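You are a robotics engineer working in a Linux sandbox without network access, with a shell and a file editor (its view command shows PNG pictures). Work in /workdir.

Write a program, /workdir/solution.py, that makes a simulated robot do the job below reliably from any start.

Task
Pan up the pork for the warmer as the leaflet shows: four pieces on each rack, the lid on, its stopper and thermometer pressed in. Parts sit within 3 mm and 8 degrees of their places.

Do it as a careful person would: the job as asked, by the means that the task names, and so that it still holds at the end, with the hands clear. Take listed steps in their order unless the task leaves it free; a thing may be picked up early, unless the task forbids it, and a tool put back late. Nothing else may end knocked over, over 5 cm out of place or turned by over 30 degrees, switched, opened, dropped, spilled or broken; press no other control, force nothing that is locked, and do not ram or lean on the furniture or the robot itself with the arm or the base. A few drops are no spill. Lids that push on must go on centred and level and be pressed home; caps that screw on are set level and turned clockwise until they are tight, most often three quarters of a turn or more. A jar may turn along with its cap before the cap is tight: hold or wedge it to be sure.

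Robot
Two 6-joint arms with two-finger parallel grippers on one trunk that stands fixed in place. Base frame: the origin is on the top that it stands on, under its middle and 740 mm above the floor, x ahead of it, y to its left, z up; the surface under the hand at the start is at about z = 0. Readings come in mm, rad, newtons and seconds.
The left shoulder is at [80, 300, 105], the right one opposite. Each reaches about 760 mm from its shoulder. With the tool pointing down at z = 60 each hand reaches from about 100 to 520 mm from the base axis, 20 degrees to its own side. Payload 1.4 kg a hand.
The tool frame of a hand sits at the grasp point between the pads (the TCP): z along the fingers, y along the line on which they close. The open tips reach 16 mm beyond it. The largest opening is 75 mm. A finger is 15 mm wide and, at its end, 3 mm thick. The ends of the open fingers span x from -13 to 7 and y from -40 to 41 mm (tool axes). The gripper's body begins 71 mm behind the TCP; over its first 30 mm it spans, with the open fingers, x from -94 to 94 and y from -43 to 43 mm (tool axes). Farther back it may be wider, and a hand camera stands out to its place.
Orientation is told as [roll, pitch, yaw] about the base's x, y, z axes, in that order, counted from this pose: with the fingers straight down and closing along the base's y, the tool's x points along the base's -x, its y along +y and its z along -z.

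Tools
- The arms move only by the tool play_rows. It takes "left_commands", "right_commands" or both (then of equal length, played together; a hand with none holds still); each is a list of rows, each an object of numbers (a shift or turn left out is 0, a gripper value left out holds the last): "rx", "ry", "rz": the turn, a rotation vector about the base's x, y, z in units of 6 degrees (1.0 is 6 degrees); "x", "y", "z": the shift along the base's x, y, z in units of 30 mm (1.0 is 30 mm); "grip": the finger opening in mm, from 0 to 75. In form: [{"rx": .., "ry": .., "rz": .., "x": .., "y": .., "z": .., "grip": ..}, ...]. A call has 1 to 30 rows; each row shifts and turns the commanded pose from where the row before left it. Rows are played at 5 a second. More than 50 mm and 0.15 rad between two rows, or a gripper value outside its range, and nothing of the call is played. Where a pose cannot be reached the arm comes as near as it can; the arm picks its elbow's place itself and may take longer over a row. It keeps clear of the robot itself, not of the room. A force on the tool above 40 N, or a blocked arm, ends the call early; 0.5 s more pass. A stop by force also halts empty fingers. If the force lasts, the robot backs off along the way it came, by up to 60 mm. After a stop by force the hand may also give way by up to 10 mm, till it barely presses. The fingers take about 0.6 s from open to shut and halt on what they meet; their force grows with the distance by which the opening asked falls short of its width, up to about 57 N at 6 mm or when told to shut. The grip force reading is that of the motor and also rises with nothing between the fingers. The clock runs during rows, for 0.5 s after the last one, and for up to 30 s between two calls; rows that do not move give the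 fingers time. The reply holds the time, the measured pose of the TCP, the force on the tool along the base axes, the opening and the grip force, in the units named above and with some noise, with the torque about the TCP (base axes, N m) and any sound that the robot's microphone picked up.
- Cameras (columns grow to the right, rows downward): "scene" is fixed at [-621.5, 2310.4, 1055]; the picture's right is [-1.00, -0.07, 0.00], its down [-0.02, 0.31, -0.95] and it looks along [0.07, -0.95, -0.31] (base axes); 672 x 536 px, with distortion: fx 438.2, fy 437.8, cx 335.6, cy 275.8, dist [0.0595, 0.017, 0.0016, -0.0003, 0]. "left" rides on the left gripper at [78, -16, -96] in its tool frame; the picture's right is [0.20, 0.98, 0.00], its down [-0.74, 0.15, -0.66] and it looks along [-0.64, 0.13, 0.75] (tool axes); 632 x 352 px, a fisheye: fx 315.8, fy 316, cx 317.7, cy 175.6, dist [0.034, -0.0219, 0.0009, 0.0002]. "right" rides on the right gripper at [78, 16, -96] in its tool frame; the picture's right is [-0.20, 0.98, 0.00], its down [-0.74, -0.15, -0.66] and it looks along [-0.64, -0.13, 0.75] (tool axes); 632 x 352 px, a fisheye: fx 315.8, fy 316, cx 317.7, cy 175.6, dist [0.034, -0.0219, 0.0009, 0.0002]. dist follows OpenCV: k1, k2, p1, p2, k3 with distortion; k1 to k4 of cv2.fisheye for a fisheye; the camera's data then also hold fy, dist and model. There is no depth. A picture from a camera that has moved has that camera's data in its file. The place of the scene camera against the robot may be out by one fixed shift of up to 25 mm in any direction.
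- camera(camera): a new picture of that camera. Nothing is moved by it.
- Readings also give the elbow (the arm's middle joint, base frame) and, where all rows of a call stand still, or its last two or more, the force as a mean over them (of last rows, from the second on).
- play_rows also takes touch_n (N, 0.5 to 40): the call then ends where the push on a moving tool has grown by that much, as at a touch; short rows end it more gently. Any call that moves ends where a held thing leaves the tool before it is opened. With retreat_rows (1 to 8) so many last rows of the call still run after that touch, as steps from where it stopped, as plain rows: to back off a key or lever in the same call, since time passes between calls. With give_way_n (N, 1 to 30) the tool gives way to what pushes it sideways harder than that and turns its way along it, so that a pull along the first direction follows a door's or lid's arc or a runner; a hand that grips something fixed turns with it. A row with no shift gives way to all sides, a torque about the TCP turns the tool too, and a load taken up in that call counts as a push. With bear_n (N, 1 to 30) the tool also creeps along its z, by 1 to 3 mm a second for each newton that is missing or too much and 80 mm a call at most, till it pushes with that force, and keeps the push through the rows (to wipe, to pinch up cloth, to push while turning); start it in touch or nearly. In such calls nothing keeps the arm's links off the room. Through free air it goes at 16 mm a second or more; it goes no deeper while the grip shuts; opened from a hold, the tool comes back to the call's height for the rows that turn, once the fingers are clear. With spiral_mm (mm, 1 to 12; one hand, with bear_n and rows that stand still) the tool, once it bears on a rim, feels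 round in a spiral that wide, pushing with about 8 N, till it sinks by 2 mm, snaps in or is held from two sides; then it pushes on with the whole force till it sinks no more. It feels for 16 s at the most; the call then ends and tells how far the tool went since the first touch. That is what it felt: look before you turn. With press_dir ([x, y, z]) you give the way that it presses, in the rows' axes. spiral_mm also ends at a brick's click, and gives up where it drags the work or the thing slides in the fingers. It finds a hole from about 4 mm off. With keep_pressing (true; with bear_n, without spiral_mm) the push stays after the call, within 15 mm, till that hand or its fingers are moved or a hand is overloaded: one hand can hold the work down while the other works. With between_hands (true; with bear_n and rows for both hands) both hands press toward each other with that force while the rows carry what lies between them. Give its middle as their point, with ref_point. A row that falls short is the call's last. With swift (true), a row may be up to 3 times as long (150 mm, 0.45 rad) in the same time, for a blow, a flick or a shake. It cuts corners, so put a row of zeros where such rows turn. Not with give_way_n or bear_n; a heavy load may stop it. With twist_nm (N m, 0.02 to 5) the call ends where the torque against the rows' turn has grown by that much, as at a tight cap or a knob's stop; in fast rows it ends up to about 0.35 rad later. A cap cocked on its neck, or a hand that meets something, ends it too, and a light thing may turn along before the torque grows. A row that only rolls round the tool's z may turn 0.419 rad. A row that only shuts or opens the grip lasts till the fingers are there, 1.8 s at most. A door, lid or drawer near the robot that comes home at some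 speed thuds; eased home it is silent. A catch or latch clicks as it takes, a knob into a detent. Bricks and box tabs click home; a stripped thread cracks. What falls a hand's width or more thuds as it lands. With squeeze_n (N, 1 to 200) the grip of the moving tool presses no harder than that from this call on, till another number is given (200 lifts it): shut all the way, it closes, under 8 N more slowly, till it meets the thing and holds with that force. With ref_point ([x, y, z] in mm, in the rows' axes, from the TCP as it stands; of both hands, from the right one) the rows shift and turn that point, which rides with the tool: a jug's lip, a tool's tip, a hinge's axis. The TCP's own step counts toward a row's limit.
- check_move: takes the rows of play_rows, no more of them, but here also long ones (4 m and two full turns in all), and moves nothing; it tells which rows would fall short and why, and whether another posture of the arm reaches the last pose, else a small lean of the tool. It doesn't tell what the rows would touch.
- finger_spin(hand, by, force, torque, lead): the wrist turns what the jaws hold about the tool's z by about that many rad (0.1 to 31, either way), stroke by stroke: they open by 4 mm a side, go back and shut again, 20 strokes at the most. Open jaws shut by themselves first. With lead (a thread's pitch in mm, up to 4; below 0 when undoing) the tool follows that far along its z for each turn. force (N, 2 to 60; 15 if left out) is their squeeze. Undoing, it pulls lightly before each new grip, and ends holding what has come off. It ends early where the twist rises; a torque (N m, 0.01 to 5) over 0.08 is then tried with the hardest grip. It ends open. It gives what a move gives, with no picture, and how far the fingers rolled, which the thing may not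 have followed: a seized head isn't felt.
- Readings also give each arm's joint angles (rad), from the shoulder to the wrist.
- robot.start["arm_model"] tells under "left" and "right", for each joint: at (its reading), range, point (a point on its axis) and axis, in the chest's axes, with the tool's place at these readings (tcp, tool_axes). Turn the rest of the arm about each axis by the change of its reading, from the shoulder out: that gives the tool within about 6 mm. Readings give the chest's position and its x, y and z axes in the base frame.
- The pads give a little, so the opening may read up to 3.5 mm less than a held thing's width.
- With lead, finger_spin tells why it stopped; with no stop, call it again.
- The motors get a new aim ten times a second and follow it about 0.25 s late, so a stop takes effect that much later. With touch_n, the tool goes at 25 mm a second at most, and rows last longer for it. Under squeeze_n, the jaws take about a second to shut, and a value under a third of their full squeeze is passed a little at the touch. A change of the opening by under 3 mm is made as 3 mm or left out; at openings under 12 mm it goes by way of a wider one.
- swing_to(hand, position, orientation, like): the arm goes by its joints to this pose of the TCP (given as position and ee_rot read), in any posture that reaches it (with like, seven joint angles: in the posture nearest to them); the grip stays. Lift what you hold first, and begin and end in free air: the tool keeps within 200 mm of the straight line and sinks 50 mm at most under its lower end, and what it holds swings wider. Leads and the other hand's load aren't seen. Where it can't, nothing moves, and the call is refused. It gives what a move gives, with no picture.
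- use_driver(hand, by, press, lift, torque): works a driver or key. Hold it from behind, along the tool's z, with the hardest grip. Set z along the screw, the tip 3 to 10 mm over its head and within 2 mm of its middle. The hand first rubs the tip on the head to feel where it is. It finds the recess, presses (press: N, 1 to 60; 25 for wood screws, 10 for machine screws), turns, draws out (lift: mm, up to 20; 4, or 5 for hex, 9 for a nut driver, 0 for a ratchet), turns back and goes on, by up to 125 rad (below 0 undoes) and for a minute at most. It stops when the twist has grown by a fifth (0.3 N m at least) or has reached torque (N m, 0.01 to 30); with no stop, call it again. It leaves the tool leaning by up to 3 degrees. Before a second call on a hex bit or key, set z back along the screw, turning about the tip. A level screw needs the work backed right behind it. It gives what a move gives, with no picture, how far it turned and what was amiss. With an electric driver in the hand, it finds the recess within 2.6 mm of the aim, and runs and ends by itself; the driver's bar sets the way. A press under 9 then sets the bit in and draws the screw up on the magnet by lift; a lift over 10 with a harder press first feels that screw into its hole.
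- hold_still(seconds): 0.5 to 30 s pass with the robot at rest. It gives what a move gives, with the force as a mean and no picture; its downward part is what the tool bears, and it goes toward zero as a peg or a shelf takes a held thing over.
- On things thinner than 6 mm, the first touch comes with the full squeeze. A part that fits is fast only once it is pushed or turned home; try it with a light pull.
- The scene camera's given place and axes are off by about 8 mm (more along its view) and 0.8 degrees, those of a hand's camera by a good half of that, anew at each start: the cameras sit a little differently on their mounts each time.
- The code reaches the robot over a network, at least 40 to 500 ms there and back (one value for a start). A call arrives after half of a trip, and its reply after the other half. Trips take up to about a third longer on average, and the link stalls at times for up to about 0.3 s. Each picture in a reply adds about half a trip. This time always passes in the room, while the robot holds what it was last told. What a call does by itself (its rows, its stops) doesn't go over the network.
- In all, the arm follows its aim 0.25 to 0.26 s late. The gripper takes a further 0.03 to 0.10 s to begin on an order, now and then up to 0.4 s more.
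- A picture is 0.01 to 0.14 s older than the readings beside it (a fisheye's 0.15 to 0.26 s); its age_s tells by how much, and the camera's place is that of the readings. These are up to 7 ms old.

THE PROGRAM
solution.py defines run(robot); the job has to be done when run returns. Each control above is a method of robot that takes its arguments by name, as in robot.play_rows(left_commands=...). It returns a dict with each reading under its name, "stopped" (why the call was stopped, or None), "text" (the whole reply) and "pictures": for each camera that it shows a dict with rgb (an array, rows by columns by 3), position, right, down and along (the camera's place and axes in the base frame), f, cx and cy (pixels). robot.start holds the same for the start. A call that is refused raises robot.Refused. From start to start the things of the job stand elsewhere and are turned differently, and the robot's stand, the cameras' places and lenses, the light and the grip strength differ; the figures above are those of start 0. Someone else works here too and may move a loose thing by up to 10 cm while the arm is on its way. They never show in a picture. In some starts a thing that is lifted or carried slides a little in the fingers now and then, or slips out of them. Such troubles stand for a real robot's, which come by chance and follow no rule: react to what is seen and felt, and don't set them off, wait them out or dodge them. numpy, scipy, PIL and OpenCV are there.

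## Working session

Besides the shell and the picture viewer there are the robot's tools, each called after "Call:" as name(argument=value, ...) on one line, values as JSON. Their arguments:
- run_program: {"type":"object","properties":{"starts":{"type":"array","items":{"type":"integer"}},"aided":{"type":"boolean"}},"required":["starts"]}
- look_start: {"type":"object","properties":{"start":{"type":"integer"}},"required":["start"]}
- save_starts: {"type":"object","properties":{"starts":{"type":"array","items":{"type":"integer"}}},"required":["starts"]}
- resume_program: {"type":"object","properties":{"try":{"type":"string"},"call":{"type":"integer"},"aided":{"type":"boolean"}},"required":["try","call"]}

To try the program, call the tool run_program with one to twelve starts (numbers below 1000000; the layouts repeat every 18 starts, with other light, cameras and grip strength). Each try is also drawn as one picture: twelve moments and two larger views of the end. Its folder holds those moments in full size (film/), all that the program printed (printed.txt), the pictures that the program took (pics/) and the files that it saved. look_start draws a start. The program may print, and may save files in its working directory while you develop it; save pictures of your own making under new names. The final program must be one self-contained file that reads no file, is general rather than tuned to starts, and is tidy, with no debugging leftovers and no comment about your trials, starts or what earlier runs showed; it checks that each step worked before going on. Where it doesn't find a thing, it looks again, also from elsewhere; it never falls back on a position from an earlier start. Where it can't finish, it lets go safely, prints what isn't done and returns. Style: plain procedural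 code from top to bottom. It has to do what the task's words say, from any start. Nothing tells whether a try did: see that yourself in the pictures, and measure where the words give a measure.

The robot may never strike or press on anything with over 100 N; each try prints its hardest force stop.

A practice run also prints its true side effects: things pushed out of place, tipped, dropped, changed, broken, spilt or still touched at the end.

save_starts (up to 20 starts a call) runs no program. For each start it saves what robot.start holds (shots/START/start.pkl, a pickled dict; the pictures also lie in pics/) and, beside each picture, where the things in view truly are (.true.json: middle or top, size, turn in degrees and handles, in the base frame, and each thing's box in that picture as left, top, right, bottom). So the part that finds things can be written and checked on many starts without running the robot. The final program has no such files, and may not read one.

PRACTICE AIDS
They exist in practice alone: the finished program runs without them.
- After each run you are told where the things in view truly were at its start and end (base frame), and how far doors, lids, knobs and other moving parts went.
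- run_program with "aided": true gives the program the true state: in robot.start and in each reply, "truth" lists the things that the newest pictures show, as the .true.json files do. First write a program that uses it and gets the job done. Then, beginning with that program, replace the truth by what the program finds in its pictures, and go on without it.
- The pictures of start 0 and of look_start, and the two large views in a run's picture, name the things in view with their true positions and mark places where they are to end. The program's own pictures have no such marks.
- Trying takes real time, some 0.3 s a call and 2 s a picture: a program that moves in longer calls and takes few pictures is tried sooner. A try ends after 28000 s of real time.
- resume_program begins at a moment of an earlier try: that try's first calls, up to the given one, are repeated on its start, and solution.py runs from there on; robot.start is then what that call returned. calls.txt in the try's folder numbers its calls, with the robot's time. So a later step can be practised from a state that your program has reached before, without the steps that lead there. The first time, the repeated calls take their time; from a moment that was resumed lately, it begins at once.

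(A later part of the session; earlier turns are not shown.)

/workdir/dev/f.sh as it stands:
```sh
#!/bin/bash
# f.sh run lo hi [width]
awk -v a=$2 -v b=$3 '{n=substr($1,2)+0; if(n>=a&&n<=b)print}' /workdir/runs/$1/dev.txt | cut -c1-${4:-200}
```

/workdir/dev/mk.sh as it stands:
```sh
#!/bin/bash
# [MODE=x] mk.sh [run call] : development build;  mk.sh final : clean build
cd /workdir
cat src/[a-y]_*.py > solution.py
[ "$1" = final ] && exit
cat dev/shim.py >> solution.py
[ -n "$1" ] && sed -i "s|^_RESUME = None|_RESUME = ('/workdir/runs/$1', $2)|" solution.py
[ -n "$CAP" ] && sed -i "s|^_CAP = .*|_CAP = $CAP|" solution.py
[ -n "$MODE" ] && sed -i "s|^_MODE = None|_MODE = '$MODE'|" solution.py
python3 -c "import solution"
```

```bash
cd /workdir; cut -c1-200 runs/023_start55/dev.txt | tail -n +8
```

```text
[6 1484s] PLAN left thermometer 16 [551.  57.  36.] -> [506. 218.  16.] RELAY cost 20.1 lean 46 tilt 0 true 180 cpu 36
[8 1506s]   look gra:0.6/0.43/17 the:1.0/0.39/2 hol:0.7/0.42/13 | thermometer True err [ 2.3 -3.3 -2. ] yaw -0.0 tilt 179/180
[11 1511s]   look gra!:0.4/0.05/4 the:1.0/0.53/1 hol:0.6/0.39/14 | None
[13 1514s]   settle 2  [ 1.  -0.9  1.3] [ 0.1 -1.2 -0.1] 0.1 deg [1.4, -0.2, 1.3]
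[14 1516s]   grip (0, 200) 40.2 51.0
[18 1524s]   held True [0.6 0.5 0.4] [ 0.   0.3 -0.4] err [ 1.9 -0.6 -1.5] yaw 0.0 tilt 82/82
[18 1524s]   look  | None
[19 1526s]   settle 1  [2.  1.  6.1] [-0.4  0.5  0.1] 0.4 deg [-0.1, -0.2, -0.2]
[21 1527s]   held True [-0.   0.1  0. ] [ 0.1  0.  -0.1] err [ 2.4 -0.1 -1.3] yaw 0.0 tilt 81/80
[21 1527s]   look  | None
[23 1530s]   settle 2  [ 0.6 -0.9  1.3] [-0.1 -0.6 -0.5] 0.4 deg [0.1, -0.2, -0.7]
[26 1535s]   settle 2 BLOCKED [ 0.3 -1.1 14.2] [ 1.8 -2.1 16.3] 1.7 deg [-2.1, -0.8, 7.3]
[27 1536s]   grip (54,) 53.9 0.0
[30 1539s]   FOLLOW thermometer 16 True [ -4.  -11.4 -15.2] err [-1.1  0.9 -0.3] yaw 0.0 tilt 57/56
[30 1539s]   look the!:1.0/0.19/23 the:1.0/0.60/0 | thermometer True err [-1.1  0.9 -0.3] yaw 0.0 tilt 57/56
[32 1543s]   look the:1.0/0.64/2 hol:0.3/0.55/1 | thermometer True err [-1.8  1.2  0.3] yaw 0.0 tilt 57/56
[34 1546s]   look the:1.0/0.68/2 | thermometer True err [-1.3  1.2 -0.5] yaw 0.0 tilt 57/56
[34 1546s]   REST thermometer err [-1.5  1.5 -0.8] yaw 0.0 tilt 57/56
[34 1546s] INSPECT thermometer 16 err [-1.1  0.9 -0.3] yaw 0.0 tilt 57/56 => err [-1.5  1.5 -0.8] yaw 0.0 tilt 57/56
[34 1546s] PLAN left thermometer 16 [504. 205.   1.] -> [319. 318. 112.]  cost 3.3 lean 18 tilt -16 true 56 cpu 43
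[36 1556s]   look the:1.0/0.55/2 | thermometer True err [-2.1  1.6 -0.7] yaw 0.0 tilt 57/56
[39 1561s]   look the:1.0/0.48/2 | None
[41 1564s]   settle 2  [0.7 3.2 1.5] [-0.5 -0.8 -2.3] 0.3 deg [-0.5, -0.6, -0.8]
[42 1565s]   grip (0, 200) 40.2 50.8
[46 1574s]   held True [ 0.7 -0.5 -0.1] [ 0.3  1.9 -1. ] err [-4.4 -3.3 -1.8] yaw 0.0 tilt 3/2
[46 1574s]   look lid:0.5/0.46/9 sto:0.8/0.86/1 | lid True err [-4.4 -0.8 -0.3] yaw 0.2 tilt 0/0
[47 1575s]   settle 1  [ 0.8 -1.7  5.2] [-0.  -0.1  0.1] 0.4 deg [0.2, 0.8, 0.2]
[49 1577s]   held True [ 0.3  0.  -0.2] [ 0.   0.6 -0. ] err [-4.2 -3.3 -1.6] yaw 0.0 tilt 1/2
[49 1577s]   look lid:0.5/0.54/3 sto:0.8/0.90/0 | None
[50 1579s]   settle 1  [0.3 0.6 0.2] [-0.1 -0.  -0.8] 0.3 deg [0.4, 0.0, 0.1]
[50 1579s]   settle 0  [-0.1 -0.  -0.8] [-0.1 -0.  -0.8] 0.3 deg [0.4, 0.0, 0.1]
[52 1582s] HOLE thermometer calls 2 h 7.6
[58 1590s]   TEXT None | ['heard: snap'] [[1.8, -1.3, 16.8]]
[59 1592s] PRESS True calls 7 from z 119.9 moved [-1.3  0.2 -9.1]
[60 1593s]   grip (58,) 58.1 0.1
[63 1596s]   look lid:0.4/0.47/2 sto:0.8/0.85/3 the:0.9/0.64/0 | thermometer True err [-4.4 -3.3 -0.5] yaw 0.0 tilt 0/0
[63 1596s] PLACED thermometer [0.9 0.3 0.3] TRUE off [0.5 0.6] z [112.0, 151.0] yaw -53 tilt 0
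[65 1601s]   look lid:0.6/0.43/2 sto:1.0/0.96/1 the:1.0/0.36/12 | lid True err [-4.1 -1.4 -0.5] yaw 0.4 tilt 0/0
[67 1608s]   look lid:0.5/0.45/4 sto:1.0/0.88/2 the:0.9/0.47/14 | lid True err [-4.3 -1.6 -0.6] yaw 0.4 tilt 0/0
[67 1608s] INSPECT lid 4 err [-4.  -1.8 -0.5] yaw 0.3 tilt 0/0 => err [-4.3 -1.6 -0.6] yaw 0.4 tilt 0/0 [2.1 0.1 0.7] TRUE off [2. 2.] z [55.0, 168.0] yaw -0 tilt 0
[69 1614s]   look lid:0.3/0.72/4 sto:0.3/0.90/1 the:1.0/0.76/2 | thermometer True err [-4.6 -3.3 -0.6] yaw 0.0 tilt 1/0
[69 1614s] INSPECT thermometer 16 err [-4.8 -3.  -0.6] yaw 0.0 tilt 1/0 => err [-4.6 -3.3 -0.6] yaw 0.0 tilt 1/0 [1.2 0.2 1.5] TRUE off [0.5 0.6] z [112.0, 151.0] yaw -53 tilt 0
[70 1620s] END real 147 s, cpu 45 s
```

```bash
cd /workdir; for d in runs/021_*; do echo $d $(tail -1 $d/dev.txt) $(stat -c %y $d/dev.txt | cut -c12-19); done; CAP=2300 dev/mk.sh
```

```text
runs/021_start54 [1064 1806s] END real 2697 s, cpu 182 s 03:23:48
runs/021_start55 [1166 2202s] END real 3156 s, cpu 391 s 03:31:59
runs/021_start56 [732 1302s] END real 2158 s, cpu 240 s 03:15:23
runs/021_start57 [1009 1845s] END real 2884 s, cpu 284 s 03:26:10
runs/021_start58 [635 1116s] END real 1931 s, cpu 136 s 03:10:17
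runs/021_start59 [791 1371s] END real 2240 s, cpu 154 s 03:15:33
runs/021_start60 [942 1759s] END real 2580 s, cpu 186 s 03:22:19
runs/021_start61 [1029 1608s] END real 2549 s, cpu 220 s 03:21:49
runs/021_start62 [874 1408s] END real 2305 s, cpu 212 s 03:17:07
runs/021_start63 [1016 1657s] END real 2623 s, cpu 210 s 03:22:25
runs/021_start64 [1035 2201s] END real 3026 s, cpu 287 s 03:29:14
runs/021_start65 [804 1288s] END real 2296 s, cpu 164 s 03:16:31
```

Call:
run_program(starts=[66,67,68,69,70,71,72,73,78,79,81,82], aided=true)

```text
start 66: the program ran to its end; ended at 1684 s after 888 calls; force stops 0; side effects: none; picture: runs/024_start66/film.png
truly, at the start (base frame, mm): small roaster pan middle [270.0, 257.0, 30.0], turned 80.0 degrees; low pan rack middle [140.0, 576.0, 21.0], turned 26.0 degrees; tall pan rack middle [437.0, 585.0, 47.0], turned -90.0 degrees; pork piece middle [521.0, -269.0, 22.0], turned 66.0 degrees; pork piece middle [410.0, 14.0, 38.0], turned -3.0 degrees; pork piece middle [410.0, -62.0, 38.0], turned 4.0 degrees; pork piece middle [360.0, -166.0, 38.0], turned 175.0 degrees; pork piece middle [345.0, -310.0, 20.0], turned 82.0 degrees; domed pan lid middle [567.0, 236.0, 57.0], turned -98.0 degrees; vent stopper middle [576.0, 15.0, 15.0], turned -24.0 degrees; pan thermometer middle [614.0, -78.0, 19.0], turned 57.0 degrees; cooling grate middle [342.0, -100.0, 9.0], turned -90.0 degrees; leaflet middle [645.0, 640.0, 133.0], turned -95.0 degrees
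truly, at the end (base frame, mm): small roaster pan middle [270.0, 257.0, 30.0], turned 80.0 degrees; domed pan lid middle [269.0, 257.0, 112.0], turned -99.0 degrees; vent stopper middle [280.0, 330.0, 140.0], turned -12.0 degrees; pan thermometer middle [258.0, 185.0, 131.0], turned 98.0 degrees

start 67: the program ran to its end; ended at 939 s after 555 calls; force stops 0; side effects: none; picture: runs/024_start67/film.png
truly, at the start (base frame, mm): small roaster pan middle [272.0, 167.0, 30.0], turned -89.0 degrees; low pan rack middle [94.0, 482.0, 21.0], turned 161.0 degrees; tall pan rack middle [386.0, 520.0, 47.0], turned -87.0 degrees; pork piece middle [208.0, -63.0, 38.0], turned 6.0 degrees; pork piece middle [130.0, 104.0, 20.0], turned 102.0 degrees; pork piece middle [236.0, -184.0, 38.0], turned 21.0 degrees; pork piece middle [370.0, -162.0, 38.0], turned 0.0 degrees; pork piece middle [375.0, -72.0, 38.0], turned -178.0 degrees; pork piece middle [487.0, -251.0, 20.0], turned 167.0 degrees; pork piece middle [383.0, -397.0, 20.0], turned 176.0 degrees; pork piece middle [326.0, -296.0, 38.0], turned -108.0 degrees; domed pan lid middle [497.0, 126.0, 57.0], turned -90.0 degrees; vent stopper middle [395.0, -304.0, 33.0], turned -90.0 degrees; pan thermometer middle [654.0, -22.0, 19.0], turned 39.0 degrees; cooling grate middle [292.0, -200.0, 9.0], turned -90.0 degrees; leaflet middle [596.0, 536.0, 133.0], turned -90.0 degrees
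truly, at the end (base frame, mm): small roaster pan middle [272.0, 167.0, 30.0], turned -89.0 degrees; domed pan lid middle [272.0, 165.0, 112.0], turned -89.0 degrees; vent stopper middle [271.0, 238.0, 140.0], turned 73.0 degrees; pan thermometer middle [274.0, 91.0, 131.0], turned 141.0 degrees

start 68: the program ran to its end; ended at 1013 s after 614 calls; force stops 0; side effects: none; picture: runs/024_start68/film.png
truly, at the start (base frame, mm): small roaster pan middle [267.0, 200.0, 30.0], turned -90.0 degrees; low pan rack middle [124.0, 498.0, 21.0], turned 14.0 degrees; tall pan rack middle [382.0, 530.0, 47.0], turned -86.0 degrees; pork piece middle [117.0, -33.0, 31.0], turned 145.0 degrees; pork piece middle [503.0, -244.0, 20.0], turned -119.0 degrees; pork piece middle [278.0, -361.0, 20.0], turned -66.0 degrees; pork piece middle [168.0, -166.0, 38.0], turned 153.0 degrees; pork piece middle [295.0, -17.0, 38.0], turned 156.0 degrees; pork piece middle [339.0, -104.0, 38.0], turned 5.0 degrees; pork piece middle [308.0, -179.0, 38.0], turned -161.0 degrees; pork piece middle [383.0, -303.0, 35.0], turned -109.0 degrees; domed pan lid middle [473.0, 188.0, 57.0], turned -91.0 degrees; vent stopper middle [580.0, -30.0, 15.0], turned -108.0 degrees; pan thermometer middle [487.0, -18.0, 26.0], turned -178.0 degrees; cooling grate middle [272.0, -143.0, 9.0], turned -89.0 degrees; leaflet middle [589.0, 580.0, 133.0], turned -92.0 degrees
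truly, at the end (base frame, mm): small roaster pan middle [267.0, 200.0, 30.0], turned -90.0 degrees; domed pan lid middle [269.0, 198.0, 112.0], turned -90.0 degrees; vent stopper middle [269.0, 272.0, 140.0], turned -68.0 degrees; pan thermometer middle [269.0, 125.0, 131.0], turned -169.0 degrees

start 69: the program ran to its end; ended at 1184 s after 711 calls; force stops 0; side effects: none; picture: runs/024_start69/film.png
truly, at the start (base frame, mm): small roaster pan middle [319.0, 239.0, 30.0], turned -90.0 degrees; low pan rack middle [115.0, 566.0, 21.0], turned 30.0 degrees; tall pan rack middle [432.0, 610.0, 47.0], turned -87.0 degrees; pork piece middle [176.0, -33.0, 38.0], turned -5.0 degrees; pork piece middle [580.0, -172.0, 20.0], turned 54.0 degrees; pork piece middle [229.0, -262.0, 32.0], turned 76.0 degrees; pork piece middle [138.0, 39.0, 31.0], turned -9.0 degrees; pork piece middle [361.0, 20.0, 38.0], turned -4.0 degrees; pork piece middle [359.0, -56.0, 38.0], turned 3.0 degrees; pork piece middle [357.0, -132.0, 38.0], turned -1.0 degrees; pork piece middle [381.0, -310.0, 20.0], turned 121.0 degrees; domed pan lid middle [563.0, 234.0, 57.0], turned -93.0 degrees; vent stopper middle [322.0, -193.0, 33.0], turned 84.0 degrees; pan thermometer middle [537.0, -70.0, 23.0], turned -90.0 degrees; cooling grate middle [290.0, -92.0, 9.0], turned -91.0 degrees; leaflet middle [664.0, 640.0, 133.0], turned -90.0 degrees
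truly, at the end (base frame, mm): small roaster pan middle [318.0, 239.0, 30.0], turned -90.0 degrees; domed pan lid middle [318.0, 238.0, 112.0], turned -90.0 degrees; pan thermometer middle [319.0, 164.0, 131.0], turned -92.0 degrees

start 70: the program ran to its end; ended at 1472 s after 842 calls; force stops 0; side effects: none; picture: runs/024_start70/film.png
truly, at the start (base frame, mm): small roaster pan middle [287.0, 252.0, 30.0], turned -89.0 degrees; low pan rack middle [186.0, 634.0, 21.0], turned 88.0 degrees; tall pan rack middle [430.0, 612.0, 47.0], turned -86.0 degrees; pork piece middle [120.0, -76.0, 20.0], turned -68.0 degrees; pork piece middle [216.0, -90.0, 38.0], turned -121.0 degrees; pork piece middle [487.0, -204.0, 20.0], turned 135.0 degrees; pork piece middle [219.0, -190.0, 38.0], turned 12.0 degrees; pork piece middle [352.0, 15.0, 38.0], turned 2.0 degrees; pork piece middle [359.0, -61.0, 38.0], turned 9.0 degrees; pork piece middle [395.0, -235.0, 38.0], turned -96.0 degrees; pork piece middle [260.0, -304.0, 22.0], turned 14.0 degrees; domed pan lid middle [594.0, 246.0, 57.0], turned 155.0 degrees; vent stopper middle [634.0, -79.0, 15.0], turned 127.0 degrees; pan thermometer middle [618.0, 14.0, 19.0], turned 59.0 degrees; cooling grate middle [295.0, -105.0, 9.0], turned -85.0 degrees; leaflet middle [640.0, 629.0, 133.0], turned -88.0 degrees
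truly, at the end (base frame, mm): small roaster pan middle [287.0, 252.0, 30.0], turned -89.0 degrees; domed pan lid middle [288.0, 250.0, 112.0], turned 91.0 degrees; pan thermometer middle [287.0, 324.0, 131.0], turned 80.0 degrees

start 71: the program ran to its end; ended at 1289 s after 788 calls; force stops 1, the hardest at 40 N; side effects: none; picture: runs/024_start71/film.png
truly, at the start (base frame, mm): small roaster pan middle [217.0, 78.0, 30.0], turned -97.0 degrees; low pan rack middle [164.0, 488.0, 21.0], turned 158.0 degrees; tall pan rack middle [437.0, 385.0, 47.0], turned -90.0 degrees; pork piece middle [321.0, -173.0, 38.0], turned -160.0 degrees; pork piece middle [180.0, -301.0, 20.0], turned 89.0 degrees; pork piece middle [287.0, -291.0, 38.0], turned 150.0 degrees; pork piece middle [243.0, -475.0, 31.0], turned 112.0 degrees; pork piece middle [553.0, -340.0, 20.0], turned 3.0 degrees; pork piece middle [410.0, -262.0, 38.0], turned 4.0 degrees; pork piece middle [410.0, -338.0, 38.0], turned 0.0 degrees; pork piece middle [407.0, -510.0, 20.0], turned 142.0 degrees; domed pan lid middle [569.0, 34.0, 57.0], turned -93.0 degrees; pan thermometer middle [673.0, -174.0, 19.0], turned -171.0 degrees; leaflet middle [637.0, 427.0, 133.0], turned -88.0 degrees; cooling grate middle [342.0, -300.0, 9.0], turned -90.0 degrees
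truly, at the end (base frame, mm): small roaster pan middle [217.0, 78.0, 30.0], turned -97.0 degrees; pork piece middle [231.0, 182.0, 85.0], turned 174.0 degrees; domed pan lid middle [217.0, 80.0, 112.0], turned -97.0 degrees; vent stopper middle [225.0, 153.0, 140.0], turned 163.0 degrees; pan thermometer middle [208.0, 7.0, 131.0], turned -57.0 degrees; cooling grate middle [345.0, -296.0, 9.0], turned -90.0 degrees

start 72: the program ran to its end; ended at 1243 s after 738 calls; force stops 0; side effects: none; picture: runs/024_start72/film.png
truly, at the start (base frame, mm): small roaster pan middle [322.0, 311.0, 30.0], turned 178.0 degrees; low pan rack middle [93.0, 589.0, 21.0], turned 66.0 degrees; tall pan rack middle [427.0, 593.0, 47.0], turned -95.0 degrees; pork piece middle [273.0, 111.0, 20.0], turned 32.0 degrees; pork piece middle [232.0, -60.0, 38.0], turned 20.0 degrees; pork piece middle [328.0, -310.0, 20.0], turned 170.0 degrees; pork piece middle [406.0, -16.0, 38.0], turned 124.0 degrees; pork piece middle [630.0, -56.0, 20.0], turned 136.0 degrees; pork piece middle [469.0, -287.0, 29.0], turned -88.0 degrees; pork piece middle [219.0, -235.0, 38.0], turned -117.0 degrees; pork piece middle [535.0, -161.0, 20.0], turned -12.0 degrees; domed pan lid middle [635.0, 196.0, 57.0], turned 81.0 degrees; vent stopper middle [394.0, -203.0, 33.0], turned 7.0 degrees; pan thermometer middle [537.0, -70.0, 23.0], turned -90.0 degrees; cooling grate middle [342.0, -100.0, 9.0], turned -90.0 degrees; leaflet middle [648.0, 627.0, 133.0], turned -87.0 degrees
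truly, at the end (base frame, mm): small roaster pan middle [322.0, 311.0, 30.0], turned 178.0 degrees; domed pan lid middle [322.0, 308.0, 112.0], turned 178.0 degrees; vent stopper middle [395.0, 306.0, 140.0], turned 36.0 degrees; pan thermometer middle [248.0, 310.0, 131.0], turned -33.0 degrees

start 73: the program ran to its end; ended at 2301 s after 1212 calls; force stops 0; side effects: pork piece is still touched; picture: runs/024_start73/film.png
truly, at the start (base frame, mm): small roaster pan middle [317.0, 250.0, 30.0], turned -90.0 degrees; low pan rack middle [176.0, 571.0, 21.0], turned 155.0 degrees; tall pan rack middle [437.0, 587.0, 47.0], turned -88.0 degrees; pork piece middle [180.0, 18.0, 20.0], turned -90.0 degrees; pork piece middle [274.0, -62.0, 38.0], turned -4.0 degrees; pork piece middle [401.0, -198.0, 38.0], turned -146.0 degrees; pork piece middle [231.0, -313.0, 22.0], turned -23.0 degrees; pork piece middle [385.0, 43.0, 38.0], turned -17.0 degrees; pork piece middle [634.0, 5.0, 20.0], turned -145.0 degrees; pork piece middle [397.0, -99.0, 38.0], turned 9.0 degrees; pork piece middle [359.0, -311.0, 20.0], turned -96.0 degrees; domed pan lid middle [596.0, 309.0, 57.0], turned -179.0 degrees; vent stopper middle [507.0, -172.0, 15.0], turned -7.0 degrees; pan thermometer middle [572.0, 112.0, 19.0], turned 47.0 degrees; cooling grate middle [342.0, -100.0, 9.0], turned -90.0 degrees; leaflet middle [631.0, 645.0, 133.0], turned -91.0 degrees
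truly, at the end (base frame, mm): small roaster pan middle [318.0, 240.0, 30.0], turned -89.0 degrees; low pan rack middle [320.0, 236.0, 25.0], turned 92.0 degrees; tall pan rack middle [156.0, 18.0, 49.0], turned -113.0 degrees; pork piece middle [180.0, 18.0, 20.0], turned -90.0 degrees; pork piece middle [320.0, 197.0, 33.0], turned 2.0 degrees; pork piece middle [562.0, -93.0, 46.0], turned 1.0 degrees; pork piece middle [231.0, -313.0, 22.0], turned -23.0 degrees; pork piece middle [319.0, 275.0, 33.0], turned 3.0 degrees; pork piece middle [634.0, 5.0, 20.0], turned -145.0 degrees; pork piece middle [353.0, -51.0, 38.0], turned 108.0 degrees; pork piece middle [319.0, 340.0, 33.0], turned 3.0 degrees; domed pan lid middle [596.0, 309.0, 57.0], turned -179.0 degrees; vent stopper middle [507.0, -172.0, 15.0], turned -7.0 degrees; pan thermometer middle [572.0, 112.0, 19.0], turned 47.0 degrees; cooling grate middle [342.0, -100.0, 9.0], turned -90.0 degrees
dev cap

start 78: the program ran to its end; ended at 1587 s after 938 calls; force stops 0; side effects: none; picture: runs/024_start78/film.png
truly, at the start (base frame, mm): small roaster pan middle [285.0, 257.0, 30.0], turned -78.0 degrees; low pan rack middle [230.0, 601.0, 21.0], turned 87.0 degrees; tall pan rack middle [427.0, 618.0, 47.0], turned -85.0 degrees; pork piece middle [167.0, 22.0, 27.0], turned 28.0 degrees; pork piece middle [286.0, -150.0, 38.0], turned -106.0 degrees; pork piece middle [574.0, -187.0, 20.0], turned -111.0 degrees; pork piece middle [219.0, -304.0, 22.0], turned -19.0 degrees; pork piece middle [410.0, 14.0, 38.0], turned -3.0 degrees; pork piece middle [410.0, -62.0, 38.0], turned 4.0 degrees; pork piece middle [445.0, -293.0, 20.0], turned 11.0 degrees; pork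 piece middle [427.0, -190.0, 38.0], turned 133.0 degrees; domed pan lid middle [567.0, 234.0, 57.0], turned -88.0 degrees; vent stopper middle [605.0, -57.0, 15.0], turned 28.0 degrees; pan thermometer middle [613.0, 30.0, 19.0], turned -106.0 degrees; cooling grate middle [342.0, -100.0, 9.0], turned -90.0 degrees; leaflet middle [648.0, 646.0, 133.0], turned -92.0 degrees
truly, at the end (base frame, mm): small roaster pan middle [285.0, 257.0, 30.0], turned -78.0 degrees; domed pan lid middle [287.0, 255.0, 112.0], turned -78.0 degrees; pan thermometer middle [303.0, 184.0, 131.0], turned -143.0 degrees

start 79: the program ran to its end; ended at 1779 s after 1079 calls; force stops 0; side effects: none; picture: runs/024_start79/film.png
truly, at the start (base frame, mm): small roaster pan middle [328.0, 248.0, 30.0], turned -90.0 degrees; low pan rack middle [150.0, 534.0, 21.0], turned -24.0 degrees; tall pan rack middle [462.0, 580.0, 47.0], turned 85.0 degrees; pork piece middle [174.0, 61.0, 20.0], turned -106.0 degrees; pork piece middle [233.0, -293.0, 20.0], turned 174.0 degrees; pork piece middle [573.0, -158.0, 20.0], turned -176.0 degrees; pork piece middle [274.0, -214.0, 38.0], turned -2.0 degrees; pork piece middle [525.0, 64.0, 22.0], turned 1.0 degrees; pork piece middle [410.0, -62.0, 38.0], turned 4.0 degrees; pork piece middle [237.0, -109.0, 38.0], turned -138.0 degrees; pork piece middle [459.0, -186.0, 38.0], turned 51.0 degrees; domed pan lid middle [613.0, 174.0, 57.0], turned 1.0 degrees; vent stopper middle [588.0, -56.0, 15.0], turned -167.0 degrees; pan thermometer middle [327.0, -293.0, 19.0], turned -173.0 degrees; cooling grate middle [342.0, -100.0, 9.0], turned -90.0 degrees; leaflet middle [661.0, 640.0, 133.0], turned -90.0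 degrees
truly, at the end (base frame, mm): small roaster pan middle [328.0, 248.0, 30.0], turned -90.0 degrees; domed pan lid middle [329.0, 249.0, 112.0], turned 90.0 degrees; vent stopper middle [329.0, 176.0, 140.0], turned -117.0 degrees; pan thermometer middle [329.0, 323.0, 131.0], turned -154.0 degrees

start 81: the program ran to its end; ended at 1895 s after 1161 calls; force stops 0; side effects: none; picture: runs/024_start81/film.png
truly, at the start (base frame, mm): small roaster pan middle [199.0, 43.0, 30.0], turned 88.0 degrees; low pan rack middle [189.0, 378.0, 21.0], turned -91.0 degrees; tall pan rack middle [466.0, 420.0, 47.0], turned -84.0 degrees; pork piece middle [256.0, -197.0, 38.0], turned -10.0 degrees; pork piece middle [227.0, -321.0, 38.0], turned -10.0 degrees; pork piece middle [555.0, -407.0, 20.0], turned 35.0 degrees; pork piece middle [191.0, -505.0, 22.0], turned 171.0 degrees; pork piece middle [368.0, -72.0, 20.0], turned 66.0 degrees; pork piece middle [370.0, -302.0, 38.0], turned -9.0 degrees; pork piece middle [353.0, -376.0, 38.0], turned -13.0 degrees; pork piece middle [335.0, -450.0, 38.0], turned -10.0 degrees; domed pan lid middle [614.0, 27.0, 57.0], turned -178.0 degrees; vent stopper middle [418.0, 113.0, 15.0], turned 156.0 degrees; pan thermometer middle [555.0, -314.0, 19.0], turned 123.0 degrees; cooling grate middle [295.0, -324.0, 9.0], turned -103.0 degrees; leaflet middle [668.0, 446.0, 133.0], turned -90.0 degrees
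truly, at the end (base frame, mm): small roaster pan middle [200.0, 43.0, 30.0], turned 88.0 degrees; domed pan lid middle [200.0, 43.0, 112.0], turned 89.0 degrees; vent stopper middle [198.0, -31.0, 140.0], turned 44.0 degrees; pan thermometer middle [202.0, 116.0, 131.0], turned -122.0 degrees; cooling grate middle [295.0, -323.0, 9.0], turned -103.0 degrees

start 82: the program ran to its end; ended at 1321 s after 821 calls; force stops 0; side effects: none; picture: runs/024_start82/film.png
truly, at the start (base frame, mm): small roaster pan middle [243.0, 173.0, 30.0], turned 93.0 degrees; low pan rack middle [118.0, 561.0, 21.0], turned -135.0 degrees; tall pan rack middle [437.0, 485.0, 47.0], turned -90.0 degrees; pork piece middle [268.0, 0.0, 22.0], turned -179.0 degrees; pork piece middle [531.0, -279.0, 20.0], turned 155.0 degrees; pork piece middle [303.0, -409.0, 20.0], turned -45.0 degrees; pork piece middle [164.0, -228.0, 24.0], turned 56.0 degrees; pork piece middle [410.0, -86.0, 38.0], turned -3.0 degrees; pork piece middle [410.0, -162.0, 38.0], turned 4.0 degrees; pork piece middle [387.0, -274.0, 38.0], turned -91.0 degrees; pork piece middle [429.0, -393.0, 20.0], turned 43.0 degrees; domed pan lid middle [560.0, 108.0, 57.0], turned 15.0 degrees; vent stopper middle [630.0, -116.0, 15.0], turned -165.0 degrees; pan thermometer middle [616.0, -177.0, 19.0], turned 132.0 degrees; cooling grate middle [342.0, -200.0, 9.0], turned -90.0 degrees; leaflet middle [636.0, 493.0, 133.0], turned -93.0 degrees
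truly, at the end (base frame, mm): small roaster pan middle [243.0, 173.0, 30.0], turned 93.0 degrees; domed pan lid middle [241.0, 172.0, 112.0], turned -87.0 degrees; vent stopper middle [237.0, 246.0, 140.0], turned -43.0 degrees; pan thermometer middle [244.0, 99.0, 131.0], turned -115.0 degrees
```

```bash
cd /workdir; cp -r src /tmp/src_024; cat dev/sum.py | head -40; OMP_NUM_THREADS=1 python3 dev/sum.py 024 | cut -c1-260
```

```text
# sum.py prefix : one line per try
import sys,glob,re,collections
for p in sorted(glob.glob(f'/workdir/runs/{sys.argv[1]}_*'),key=lambda p:int(p.split('start')[1])):
    L=open(p+'/dev.txt').read().split('\n');last={};c=collections.Counter()
    for l in L:
        m=re.search(r'INSPECT (.*?) (\d+) .*TRUE off \[\s*(\S+)\s+(\S+?)\s*\] z \[(.*?)\] yaw (\S+) tilt (\S+)',l)
        if m: last[int(m[2])]=(m[1],(float(m[3])**2+float(m[4])**2)**.5,abs(int(m[6])),int(m[7]))
        if '] PLAN' in l: c['tip' if 'TIP' in l else 'relay' if 'RELAY' in l else 'plan']+=1
        if 'PRINT' in l: c['set']+=1
        if 'left the tool' in l and 'TEXT' in l: c['drop']+=1
    pk=[v for v in last.values() if v[0]=='pork']
    print(p.split('/')[-1][4:],dict(c),'| pork',' '.join('%.1f'%v[1]+('/y%d'%v[2] if v[2]>4 else '')+('/T%d'%v[3] if v[3]>4 else '') for v in pk),'|',' '.join('%s %.1f'%(v[0][:3],v[1])+('/T%d'%v[3] if v[3]>3 else '') for v in last.values() if v[0]!='pork'),'|',[l for l in L if 'END' in l][-1:][0][1:].replace('END real','') if any('END' in l for l in L) else 'no end')
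start66 {'plan': 19, 'relay': 4, 'tip': 6} | pork 1.2 0.7 0.8 1.5 0.6 0.7 0.6 0.9 | low 1.0 tal 1.0 lid 1.0 sto 2.3 the 1.6 | 888 1684s]  1846 s, cpu 156 s
start67 {'plan': 14, 'relay': 2} | pork 0.8 0.0 0.0 0.4 0.5 0.8 2.0 0.0 | low 1.4 tal 1.0 lid 2.0 sto 0.9 the 0.5 | 555 939s]  1328 s, cpu 127 s
start68 {'plan': 17, 'relay': 3} | pork 0.6 1.8 0.1 1.3 0.3 1.7 0.9 2.2 | low 0.0 tal 0.0 lid 2.8 sto 0.5 the 0.5 | 614 1012s]  1381 s, cpu 131 s
start69 {'plan': 21, 'relay': 2} | pork 0.1 1.8 1.6 1.4 0.9 1.7 0.6 1.1 | low 1.0 tal 1.0 lid 1.4 sto 1.0 the 0.9 | 711 1184s]  1555 s, cpu 127 s
start70 {'plan': 21, 'relay': 5, 'set': 1, 'tip': 6} | pork 0.8 0.7 0.6 1.1 1.5 2.0 0.4 1.3 | low 0.0 tal 0.0 lid 2.2 sto 1.3 the 1.3 | 842 1472s]  1691 s, cpu 147 s
start71 {'plan': 19, 'drop': 1, 'set': 2, 'relay': 5} | pork 0.4 1.3 0.8 1.4 1.1 1.0 1.2 0.2 | low 0.0 tal 1.4 lid 2.0 sto 0.5 the 0.5 | 788 1289s]  1646 s, cpu 150 s
start72 {'plan': 18, 'relay': 5, 'set': 1} | pork 1.1 0.9 1.1 1.1 1.1 0.5 1.8 0.5 | low 1.0 tal 1.0 lid 3.0 sto 0.5 the 1.5 | 738 1243s]  1582 s, cpu 136 s
start73 {'plan': 24, 'relay': 8, 'set': 33} | pork 1.3 2.0 0.7 1.0 | low 0.0 | 1213 2300s]  2509 s, cpu 336 s
start78 {'plan': 24, 'relay': 5, 'tip': 3, 'set': 1} | pork 0.4 1.3 0.3 0.4 1.5 1.8 0.6 2.0 | low 0.0 tal 1.0 lid 2.8 sto 0.8 the 0.8 | 938 1587s]  1851 s, cpu 164 s
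start79 {'plan': 24, 'set': 1, 'relay': 5, 'tip': 12} | pork 0.5 0.1 0.8 0.8 0.3 0.9 1.1 1.0 | low 0.0 tal 1.0 lid 1.4 sto 0.5 the 1.4 | 1079 1779s]  2099 s, cpu 271 s
start81 {'relay': 1, 'plan': 26, 'set': 4, 'tip': 13} | pork 1.2 0.9 0.2 1.0 0.5 1.6 0.2 0.4 | low 1.4 tal 0.0 lid 0.0 sto 0.8 the 0.5 | 1161 1895s]  2101 s, cpu 182 s
start82 {'plan': 19, 'relay': 4, 'tip': 3} | pork 0.7 0.7 1.1 0.5 2.0 1.6 0.8 1.5 | low 1.0 tal 1.0 lid 2.2 sto 1.6 the 1.8 | 821 1321s]  1657 s, cpu 166 s
```

```bash
cd /workdir; cat dev/acc.py; OMP_NUM_THREADS=1 python3 dev/acc.py 024 | cut -c1-260
```

```text
import sys,glob,re,numpy as np
np.set_printoptions(legacy='1.25',precision=1,suppress=True,linewidth=200)
R=[]
for p in sorted(sum([glob.glob(f'/workdir/runs/{a}_*') for a in sys.argv[1:]],[])):
    L=open(p+'/dev.txt').read().split('\n');last={};n={}
    for l in L:
        m=re.search(r'^\[(\d+) .*INSPECT pork (\d+) .*=> err \[(.*?)\].*?/\d+ \[(.*?)\] TRUE off \[(.*?)\] z \[(.*?),',l)
        if m: i=int(m[2]);n[i]=n.get(i,0)+1;last[i]=[int(p.split('start')[1]),i,int(m[1]),n[i],*map(float,m[3].split()),float(m[4].split()[0]),*map(float,m[5].split()),float(m[6])]
    R+=last.values()
R=np.array(R);d=np.hypot(R[:,8],R[:,9]);print(len(R),'rms off across/along',R[:,8].std().round(2),R[:,9].std().round(2),'est err along/across',R[:,4].std().round(2),R[:,5].std().round(2),'own misfit rms',np.sqrt((R[:,7]**2).mean()).round(2),'inspections',R[:,3].mean())
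print('start i call n | est err along across z | own | true across along | z');print(R[d>2.4])
print([(t,(d>t).sum()) for t in(1.5,2,2.5,3,3.5)])
92 rms off across/along 0.68 0.85 est err along/across 1.33 1.11 own misfit rms 0.86 inspections 1.7282608695652173
start i call n | est err along across z | own | true across along | z
[]
[(1.5, 17), (2, 3), (2.5, 0), (3, 0), (3.5, 0)]
```

```bash
cd /workdir; grep -E "PLAN|PLACED|PRINT|TEXT|FOLLOW|CLEARING|SURVEY" runs/024_start73/dev.txt | cut -c1-210 | head -120
```

```text
[42 80s] SURVEY cpu 59 []
[44 112s] PLAN left low rack 2 [177. 568.  -0.] -> [317. 247.   4.]  cost 0.1 lean 0 tilt -0 true 0 cpu 60
[54 132s]   FOLLOW pan 0 False [0. 0. 0.] err [ 0.1 -0.1  0. ] yaw -0.0 tilt 0/0
[66 150s] PLACED low rack [1.2 0.3 0.2] TRUE off [1. 1.] z [4.0, 45.0] yaw 0 tilt 0
[68 155s] PLAN left low rack 2 [317. 248.   3.] -> [318. 246.   4.]  cost 0.1 lean 0 tilt -0 true 0 cpu 61
[84 179s] PLACED low rack [0.3 0.2 0.3] TRUE off [0. 0.] z [4.0, 45.0] yaw 0 tilt 0
[90 190s] PLAN left pork 14 [275. -66.  18.] -> [317. 206.  13.]  cost 0.7 lean 10 tilt 0 true 0 cpu 64
[113 229s] PLACED pork [0.2 0.1 0.1] TRUE off [-2.  2.] z [13.0, 53.0] yaw -0 tilt 0
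[117 236s] PLAN left pork 9 [386.  40.  18.] -> [318. 286.  13.]  cost 0.7 lean 10 tilt 0 true 0 cpu 66
[142 277s] PLACED pork [0.2 0.  0.1] TRUE off [-2.  -0.1] z [13.0, 53.0] yaw -0 tilt 0
[146 284s] PLAN left pork 8 [ 398. -103.   18.] -> [318. 141.  13.]  cost 3.2 lean 22 tilt -10 true 0 cpu 68
[171 322s] PLACED pork [0.1 0.1 0. ] TRUE off [-1.3  2.2] z [13.0, 53.0] yaw -1 tilt 0
[176 333s] PLAN right pork 12 [ 359. -314.    0.] -> [283. -14.  18.] RELAY cost 3.7 lean 10 tilt 0 true 0 cpu 71
[206 384s] PLAN left pork 12 [283. -15.  18.] -> [318. 350.  13.]  cost 1.1 lean 10 tilt 0 true 0 cpu 74
[227 426s] PLACED pork [0.3 0.  0.2] TRUE off [-0.7  0.8] z [13.0, 53.0] yaw -0 tilt 0
[231 432s] PLAN left pork 8 [315. 140.  13.] -> [318. 141.  13.]  cost 2.3 lean 10 tilt -0 true 0 cpu 75
[249 458s] PLACED pork [0.  0.1 0. ] TRUE off [-1.3 -0.1] z [13.0, 53.0] yaw 0 tilt 0
[265 482s] PLAN left pork 14 [317. 204.  13.] -> [318. 206.  13.]  cost 1.4 lean 0 tilt -0 true 0 cpu 78
[284 509s] PLACED pork [0.4 0.  0. ] TRUE off [-0.   0.9] z [13.0, 53.0] yaw 0 tilt 0
[284 509s] PLAN left pork 12 [317. 351.  13.] -> [318. 351.  13.]  cost 2.1 lean 0 tilt 0 true 0 cpu 79
[304 536s] PLACED pork [0.5 0.  0.1] TRUE off [-0.7 -0. ] z [13.0, 53.0] yaw -0 tilt 0
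[314 551s] PLAN left tall rack 3 [439. 584.   0.] -> [318. 246.   4.]  cost 0.5 lean 24 tilt 0 true 0 cpu 82
[325 573s]   FOLLOW thermometer 16 False [0. 0. 0.] err [ 1.5 -0.1  1.8] yaw -0.0 tilt 5/0
[325 573s]   FOLLOW pan 0 True [ 118.9 -118.5   -0.2] err [-120.4 -119.2    0. ] yaw 0.8 tilt 0/0
[327 577s]   FOLLOW pan 0 True [ 121.6 -119.4    0.1] err [-242.3 -238.4    0.1] yaw 1.0 tilt 0/0
[327 577s] PRINT setback: the tall rack can't be set down as it is held
[329 581s] PRINT setback: the tall rack can't be set down as it is held
[347 609s]   FOLLOW pan 0 False [0. 0. 0.] err [-242.4 -238.2    0.1] yaw 0.9 tilt 0/0
[347 609s]   FOLLOW pork 8 False [0. 0. 0.] err [-74.6 -97.3  12.8] yaw -34.1 tilt 0/0
[349 612s]   FOLLOW pork 8 False [0. 0. 0.] err [-74.6 -97.3  12.8] yaw -34.1 tilt 0/0
[352 621s]   FOLLOW pork 8 False [0. 0. 0.] err [-74.6 -97.3  12.8] yaw -34.1 tilt 0/0
[354 628s]   FOLLOW pork 8 False [0. 0. 0.] err [-74.6 -97.3  12.8] yaw -34.1 tilt 0/0
[356 632s]   FOLLOW pan 0 False [0. 0. 0.] err [-242.4 -238.1    0.1] yaw 0.9 tilt 0/0
[356 632s]   FOLLOW pork 8 False [0. 0. 0.] err [-74.6 -97.3  12.8] yaw -34.1 tilt 0/0
[403 732s] PLAN right pork 13 [ 401. -201.   18.] -> [560. -96.  13.]  cost 7.6 lean 31 tilt 10 true 0 cpu 101
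[405 740s]   FOLLOW pan 0 False [0. 0. 0.] err [-242.4 -238.     0.1] yaw 0.9 tilt 0/0
[405 740s]   FOLLOW pork 8 False [0. 0. 0.] err [ 0.1 -0.4 -6. ] yaw 1.3 tilt 1/0
[421 766s] PRINT setback: the pork meets something above its place
[431 780s] PRINT setback: the pork meets something above its place
[435 787s]   FOLLOW pork 8 False [0. 0. 0.] err [ 0.1 -0.4 -6. ] yaw 1.3 tilt 1/0
[437 790s]   FOLLOW pork 8 False [0. 0. 0.] err [ 0.1 -0.3 -6. ] yaw 1.3 tilt 1/0
[453 812s]   FOLLOW pork 8 False [0. 0. 0.] err [ 0.  -0.4 -6. ] yaw 1.3 tilt 1/0
[457 824s] PLAN right pork 13 [276.  -3.  18.] -> [560. -96.  13.]  cost 10.9 lean 30 tilt 0 true 0 cpu 114
[459 833s]   FOLLOW pan 0 False [0. 0. 0.] err [-242.5 -238.1    0.1] yaw 1.0 tilt 0/0
[459 833s]   FOLLOW pork 8 False [0. 0. 0.] err [ 0.  -0.3 -6. ] yaw 1.4 tilt 1/0
[477 862s] PRINT setback: the pork meets something above its place
[487 876s] PRINT setback: the pork meets something above its place
[491 885s]   FOLLOW pork 8 False [0. 0. 0.] err [-0.  -0.3 -6. ] yaw 1.4 tilt 1/0
[494 889s]   FOLLOW pork 8 False [0. 0. 0.] err [-0.  -0.3 -6. ] yaw 1.4 tilt 1/0
[505 905s]   FOLLOW pork 8 False [0. 0. 0.] err [-0.  -0.3 -6. ] yaw 1.4 tilt 1/0
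[509 915s] PLAN left pork 13 [279. -11.  18.] -> [278. -11.  18.] RELAY cost 12.1 lean 10 tilt 0 true 0 cpu 125
[536 971s] PLAN right pork 13 [277. -12.  18.] -> [560. -96.  13.]  cost 9.6 lean 50 tilt 0 true 0 cpu 135
[540 990s]   FOLLOW pan 0 False [0. 0. 0.] err [-242.5 -238.1    0.1] yaw 1.0 tilt 0/0
[555 1015s] PRINT setback: the pork meets something above its place
[564 1028s] PRINT setback: the pork meets something above its place
[571 1042s]   FOLLOW pork 8 False [0. 0. 0.] err [-0.2 -0.3 -6.1] yaw 1.4 tilt 1/0
[580 1055s]   FOLLOW pork 8 False [0. 0. 0.] err [-0.2 -0.3 -6.1] yaw 1.4 tilt 1/0
[584 1067s] PLAN left pork 8 [317. 141.   0.] -> [ 335. -104.   18.] RELAY cost 12.7 lean 20 tilt 0 true 0 cpu 144
[587 1080s]   FOLLOW pan 0 False [0. 0. 0.] err [-242.5 -238.1    0.1] yaw 1.0 tilt 0/0
[592 1089s] PRINT setback: the fingers did not get round the pork
[599 1100s] PLAN right pork 8 [318. 140.   0.] -> [ 375. -118.   18.] RELAY cost 12.8 lean 14 tilt 10 true 0 cpu 148
[606 1120s] PRINT setback: the fingers did not get round the pork
[613 1130s] PLAN left pork 8 [318. 145.   0.] -> [381. -53.  18.] RELAY cost 12.9 lean 10 tilt 0 true 0 cpu 152
[621 1151s] PRINT setback: the fingers did not get round the pork
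[628 1162s]   FOLLOW pan 0 False [0. 0. 0.] err [-242.4 -238.1    0.1] yaw 1.0 tilt 0/0
[628 1162s] PLAN left pork 8 [319. 145.   0.] -> [376. -78.  18.] RELAY cost 13.2 lean 10 tilt 0 true 0 cpu 156
[635 1178s] PRINT setback: the fingers did not get round the pork
[640 1185s]   FOLLOW pan 0 False [0. 0. 0.] err [-242.4 -238.1    0.1] yaw 1.0 tilt 0/0
[642 1188s] PLAN left pork 8 [318. 145.   0.] -> [379. -91.  18.] RELAY cost 13.8 lean 20 tilt 0 true 0 cpu 160
[644 1195s]   FOLLOW pan 0 False [0. 0. 0.] err [-242.4 -238.1    0.1] yaw 1.0 tilt 0/0
[675 1249s] PLAN left pork 8 [381. -96.  18.] -> [560. -96.  13.]  cost 9.9 lean 50 tilt 0 true 0 cpu 170
[694 1288s] PRINT setback: the pork meets something above its place
[705 1303s] PRINT setback: the pork meets something above its place
[710 1313s]   FOLLOW grate 1 False [0. 0. 0.] err [-0.4 -1.5 -0.4] yaw 0.1 tilt 0/0
[710 1313s]   FOLLOW pan 0 False [0. 0. 0.] err [-241.2 -238.1    0.1] yaw 1.0 tilt 0/0
[710 1313s]   FOLLOW pork 11 False [0. 0. 0.] err [ 1.4  0.9 -2.4] yaw 1.3 tilt 2/0
[713 1318s]   TEXT stopped in row 4 (left hand): the force on the tool changed by as much as was asked; the commanded pose now lies on the row's line, as far along as the tool got | [] [[-0.6, 3.9, 4.5]]
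[713 1318s] PRINT setback: the left arm was stopped: stopped in row 4 (left hand): the force on the tool changed by as much as was asked; the commanded pose now lies on the row's line, as far along as the tool 
[736 1358s] PLAN right pork 8 [387. -88.  18.] -> [560. -96.  13.]  cost 13.3 lean 22 tilt 10 true 0 cpu 182
[739 1373s]   FOLLOW pan 0 False [0. 0. 0.] err [-232.1 -237.2    0.1] yaw -0.0 tilt 0/0
[753 1397s] PRINT setback: the pork meets something above its place
[763 1412s] PRINT setback: the pork meets something above its place
[780 1446s] PLAN right pork 8 [254. -76.  18.] -> [560. -96.  13.]  cost 13.6 lean 41 tilt -10 true 0 cpu 195
[796 1482s] PRINT setback: the pork meets something above its place
[805 1495s] PRINT setback: the pork meets something above its place
[824 1522s]   FOLLOW pan 0 False [0. 0. 0.] err [-232.2 -237.2    0.1] yaw 0.0 tilt 0/0
[828 1536s] PLAN left pork 8 [341. -84.  18.] -> [560. -96.  13.]  cost 14.5 lean 50 tilt 0 true 0 cpu 208
[846 1579s] PRINT setback: the pork meets something above its place
[856 1594s] PRINT setback: the pork meets something above its place
[882 1644s] PLAN right pork 8 [354. -80.  18.] -> [560. -96.  13.]  cost 15.4 lean 22 tilt 10 true 0 cpu 221
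[885 1660s]   FOLLOW pan 0 False [0. 0. 0.] err [-232.2 -237.2    0.1] yaw 0.0 tilt 0/0
[900 1685s] PRINT setback: the pork meets something above its place
[909 1698s] PRINT setback: the pork meets something above its place
[912 1704s]   FOLLOW pan 0 False [0. 0. 0.] err [-232.2 -237.2    0.1] yaw 0.0 tilt 0/0
[925 1721s]   FOLLOW pan 0 False [0. 0. 0.] err [-232.2 -237.2    0.1] yaw 0.0 tilt 0/0
[927 1732s]   FOLLOW pan 0 False [0. 0. 0.] err [-232.2 -237.2    0.1] yaw 0.0 tilt 0/0
[929 1734s]   FOLLOW pan 0 False [0. 0. 0.] err [-232.3 -237.3    0.1] yaw 0.0 tilt 0/0
[929 1734s] PLAN right pork 8 [ 290. -109.   18.] -> [560. -96.  13.]  cost 17.4 lean 22 tilt 10 true 0 cpu 237
[931 1743s]   FOLLOW pan 0 False [0. 0. 0.] err [-232.3 -237.3    0.1] yaw 0.0 tilt 0/0
[946 1769s] PRINT setback: the pork meets something above its place
[956 1783s] PRINT setback: the pork meets something above its place
[967 1800s]   FOLLOW pan 0 False [0. 0. 0.] err [-232.3 -237.3    0.1] yaw 0.0 tilt 0/0
[971 1813s]   FOLLOW pan 0 False [0. 0. 0.] err [-232.4 -237.3    0.1] yaw 0.0 tilt 0/0
[971 1813s] PLAN right pork 13 [293.  -8.  18.] -> [560. -96.  13.]  cost 17.9 lean 31 tilt -10 true 0 cpu 253
[988 1852s] PRINT setback: the pork meets something above its place
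[998 1866s] PRINT setback: the pork meets something above its place
[1020 1908s]   FOLLOW pan 0 False [0. 0. 0.] err [-232.4 -237.3    0.1] yaw 0.0 tilt 0/0
[1020 1908s] PLAN right pork 8 [ 273. -106.   18.] -> [384. -13.  18.] RELAY cost 18.7 lean 10 tilt 0 true 0 cpu 269
[1049 1968s] PLAN right pork 13 [286. -14.  18.] -> [560. -96.  13.]  cost 16.1 lean 50 tilt 0 true 0 cpu 286
[1065 2006s] PRINT setback: the pork meets something above its place
[1074 2019s] PRINT setback: the pork meets something above its place
[1097 2065s] PLAN left pork 8 [384. -13.  17.] -> [560. -96.  13.]  cost 17.8 lean 51 tilt -10 true 0 cpu 302
[1101 2084s]   FOLLOW pan 0 False [0. 0. 0.] err [-232.4 -237.3    0.1] yaw 0.0 tilt 0/0
[1115 2108s] PRINT setback: the pork meets something above its place
[1125 2122s] PRINT setback: the pork meets something above its place
[1142 2155s] PLAN right pork 13 [270. -13.  18.] -> [560. -96.  13.]  cost 20.0 lean 31 tilt -10 true 0 cpu 319
[1161 2203s] PRINT setback: the pork meets something above its place
[1171 2217s] PRINT setback: the pork meets something above its place
[1196 2264s] PLAN right pork 13 [268. -37.  18.] -> [560. -96.  13.]  cost 20.2 lean 22 tilt 10 true 0 cpu 335
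[1198 2276s]   FOLLOW pan 0 False [0. 0. 0.] err [-232.3 -237.2    0.1] yaw 0.0 tilt 0/0
```

```bash
cd /workdir; dev/f.sh 024_start73 314 349 220; OMP_NUM_THREADS=1 python3 dev/snap.py pan,tall_rack 024_start73 325 327 54 347 2>&1 | tail -5
```

```text
[314 551s]   look tal:0.9/0.82/3 lea:0.5/0.86/4 | tall rack True err [ 0.  -0.8 -0.1] yaw -0.5 tilt 0/0
[314 551s] INSPECT tall rack 3 err [-0.3 -0.4 -0. ] yaw -0.3 tilt 0/0 => err [ 0.  -0.8 -0.1] yaw -0.5 tilt 0/0
[314 551s] PLAN left tall rack 3 [439. 584.   0.] -> [318. 246.   4.]  cost 0.5 lean 24 tilt 0 true 0 cpu 82
[316 557s]   look tal:0.6/0.78/5 lid:0.7/0.47/5 lea:0.4/0.77/2 | tall rack True err [ 0.2 -0.9 -0.3] yaw -0.6 tilt 0/0
[319 562s]   look tal:0.5/0.71/8 lid!:0.4/0.34/2 lea:0.4/0.70/3 | None
[320 564s]   settle 1  [0.6 0.4 1.7] [ 0.  -0.2 -1.2] 0.3 deg [-1.3, 0.2, -0.1]
[321 565s]   grip (0, 200) 3.7 50.8
[325 573s]   held True [ 0.9  0.4 -0.1] [-0.3  0.2 -0.2] err [ 0.9 -0.4  0.2] yaw -0.3 tilt 1/1
[325 573s]   FOLLOW thermometer 16 False [0. 0. 0.] err [ 1.5 -0.1  1.8] yaw -0.0 tilt 5/0
[325 573s]   FOLLOW pan 0 True [ 118.9 -118.5   -0.2] err [-120.4 -119.2    0. ] yaw 0.8 tilt 0/0
[325 573s]   look gra:0.2/0.55/1 lid!:0.2/0.18/2 the!:0.7/0.11/6 pan!:0.4/0.25/15 hol!:1.0/0.25/23 pan:0.5/0.45/0 | pan True err [-120.4 -119.2    0. ] yaw 0.8 tilt 0/0
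[327 577s]   held True [ 0.1 -0.2  0.2] [ 0.1  0.1 -0.1] err [ 0.8 -1.  -0.6] yaw -0.1 tilt 0/1
[327 577s]   FOLLOW pan 0 True [ 121.6 -119.4    0.1] err [-242.3 -238.4    0.1] yaw 1.0 tilt 0/0
[327 577s]   look lid:0.6/0.46/1 sto!:0.8/0.44/2 the:0.4/0.47/1 pan!:0.3/0.09/9 hol:0.3/0.58/5 pan:0.5/0.46/4 | pan True err [-242.3 -238.4    0.1] yaw 1.0 tilt 0/0
[327 577s] PRINT setback: the tall rack can't be set down as it is held
[329 581s] PRINT setback: the tall rack can't be set down as it is held
[332 585s]   held True [-0.4 -0.   0.4] [-0.1 -0.3 -0.1] err [ 0.7 -2.  -0.6] yaw 0.6 tilt 1/1
[332 585s]   look gra:0.4/0.42/1 | None
[335 590s]   settle 3  [ 0.9  3.2 -0.4] [-0.1  2.8 -1.1] 0.6 deg [-0.4, 1.3, -3.2]
[337 592s]   held True [-0.1  0.6  0.2] [-0.6 -0.1 -0.1] err [-2.1 -1.3 -0.4] yaw 0.5 tilt 1/1
[337 592s]   look gra:0.4/0.51/8 | None
[341 598s]   settle 4 BLOCKED [0.8 2.9 2.7] [ 0.9  3.7 -4.9] 0.8 deg [-0.4, 0.8, -0.8]
[342 599s]   grip (36,) 35.6 0.1
[345 603s]   look gra:0.5/0.74/1 tal:0.9/0.76/2 | tall rack True err [ 0.3 -0.8 -1. ] yaw 0.2 tilt 1/1
[347 609s]   FOLLOW pan 0 False [0. 0. 0.] err [-242.4 -238.2    0.1] yaw 0.9 tilt 0/0
[347 609s]   look low!:0.3/0.02/3 sto:0.8/0.94/0 pan!:0.6/0.13/6 hol:0.3/0.61/4 | pork False err [-74.6 -97.3  12.8] yaw -34.1 tilt 0/0
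[347 609s]   FOLLOW pork 8 False [0. 0. 0.] err [-74.6 -97.3  12.8] yaw -34.1 tilt 0/0
[349 612s]   look gra:0.5/0.83/5 low!:0.2/0.00/0 tal:0.4/0.80/6 pan!:0.5/0.03/6 | pork False err [-74.6 -97.3  12.8] yaw -34.1 tilt 0/0
[349 612s]   FOLLOW pork 8 False [0. 0. 0.] err [-74.6 -97.3  12.8] yaw -34.1 tilt 0/0
```

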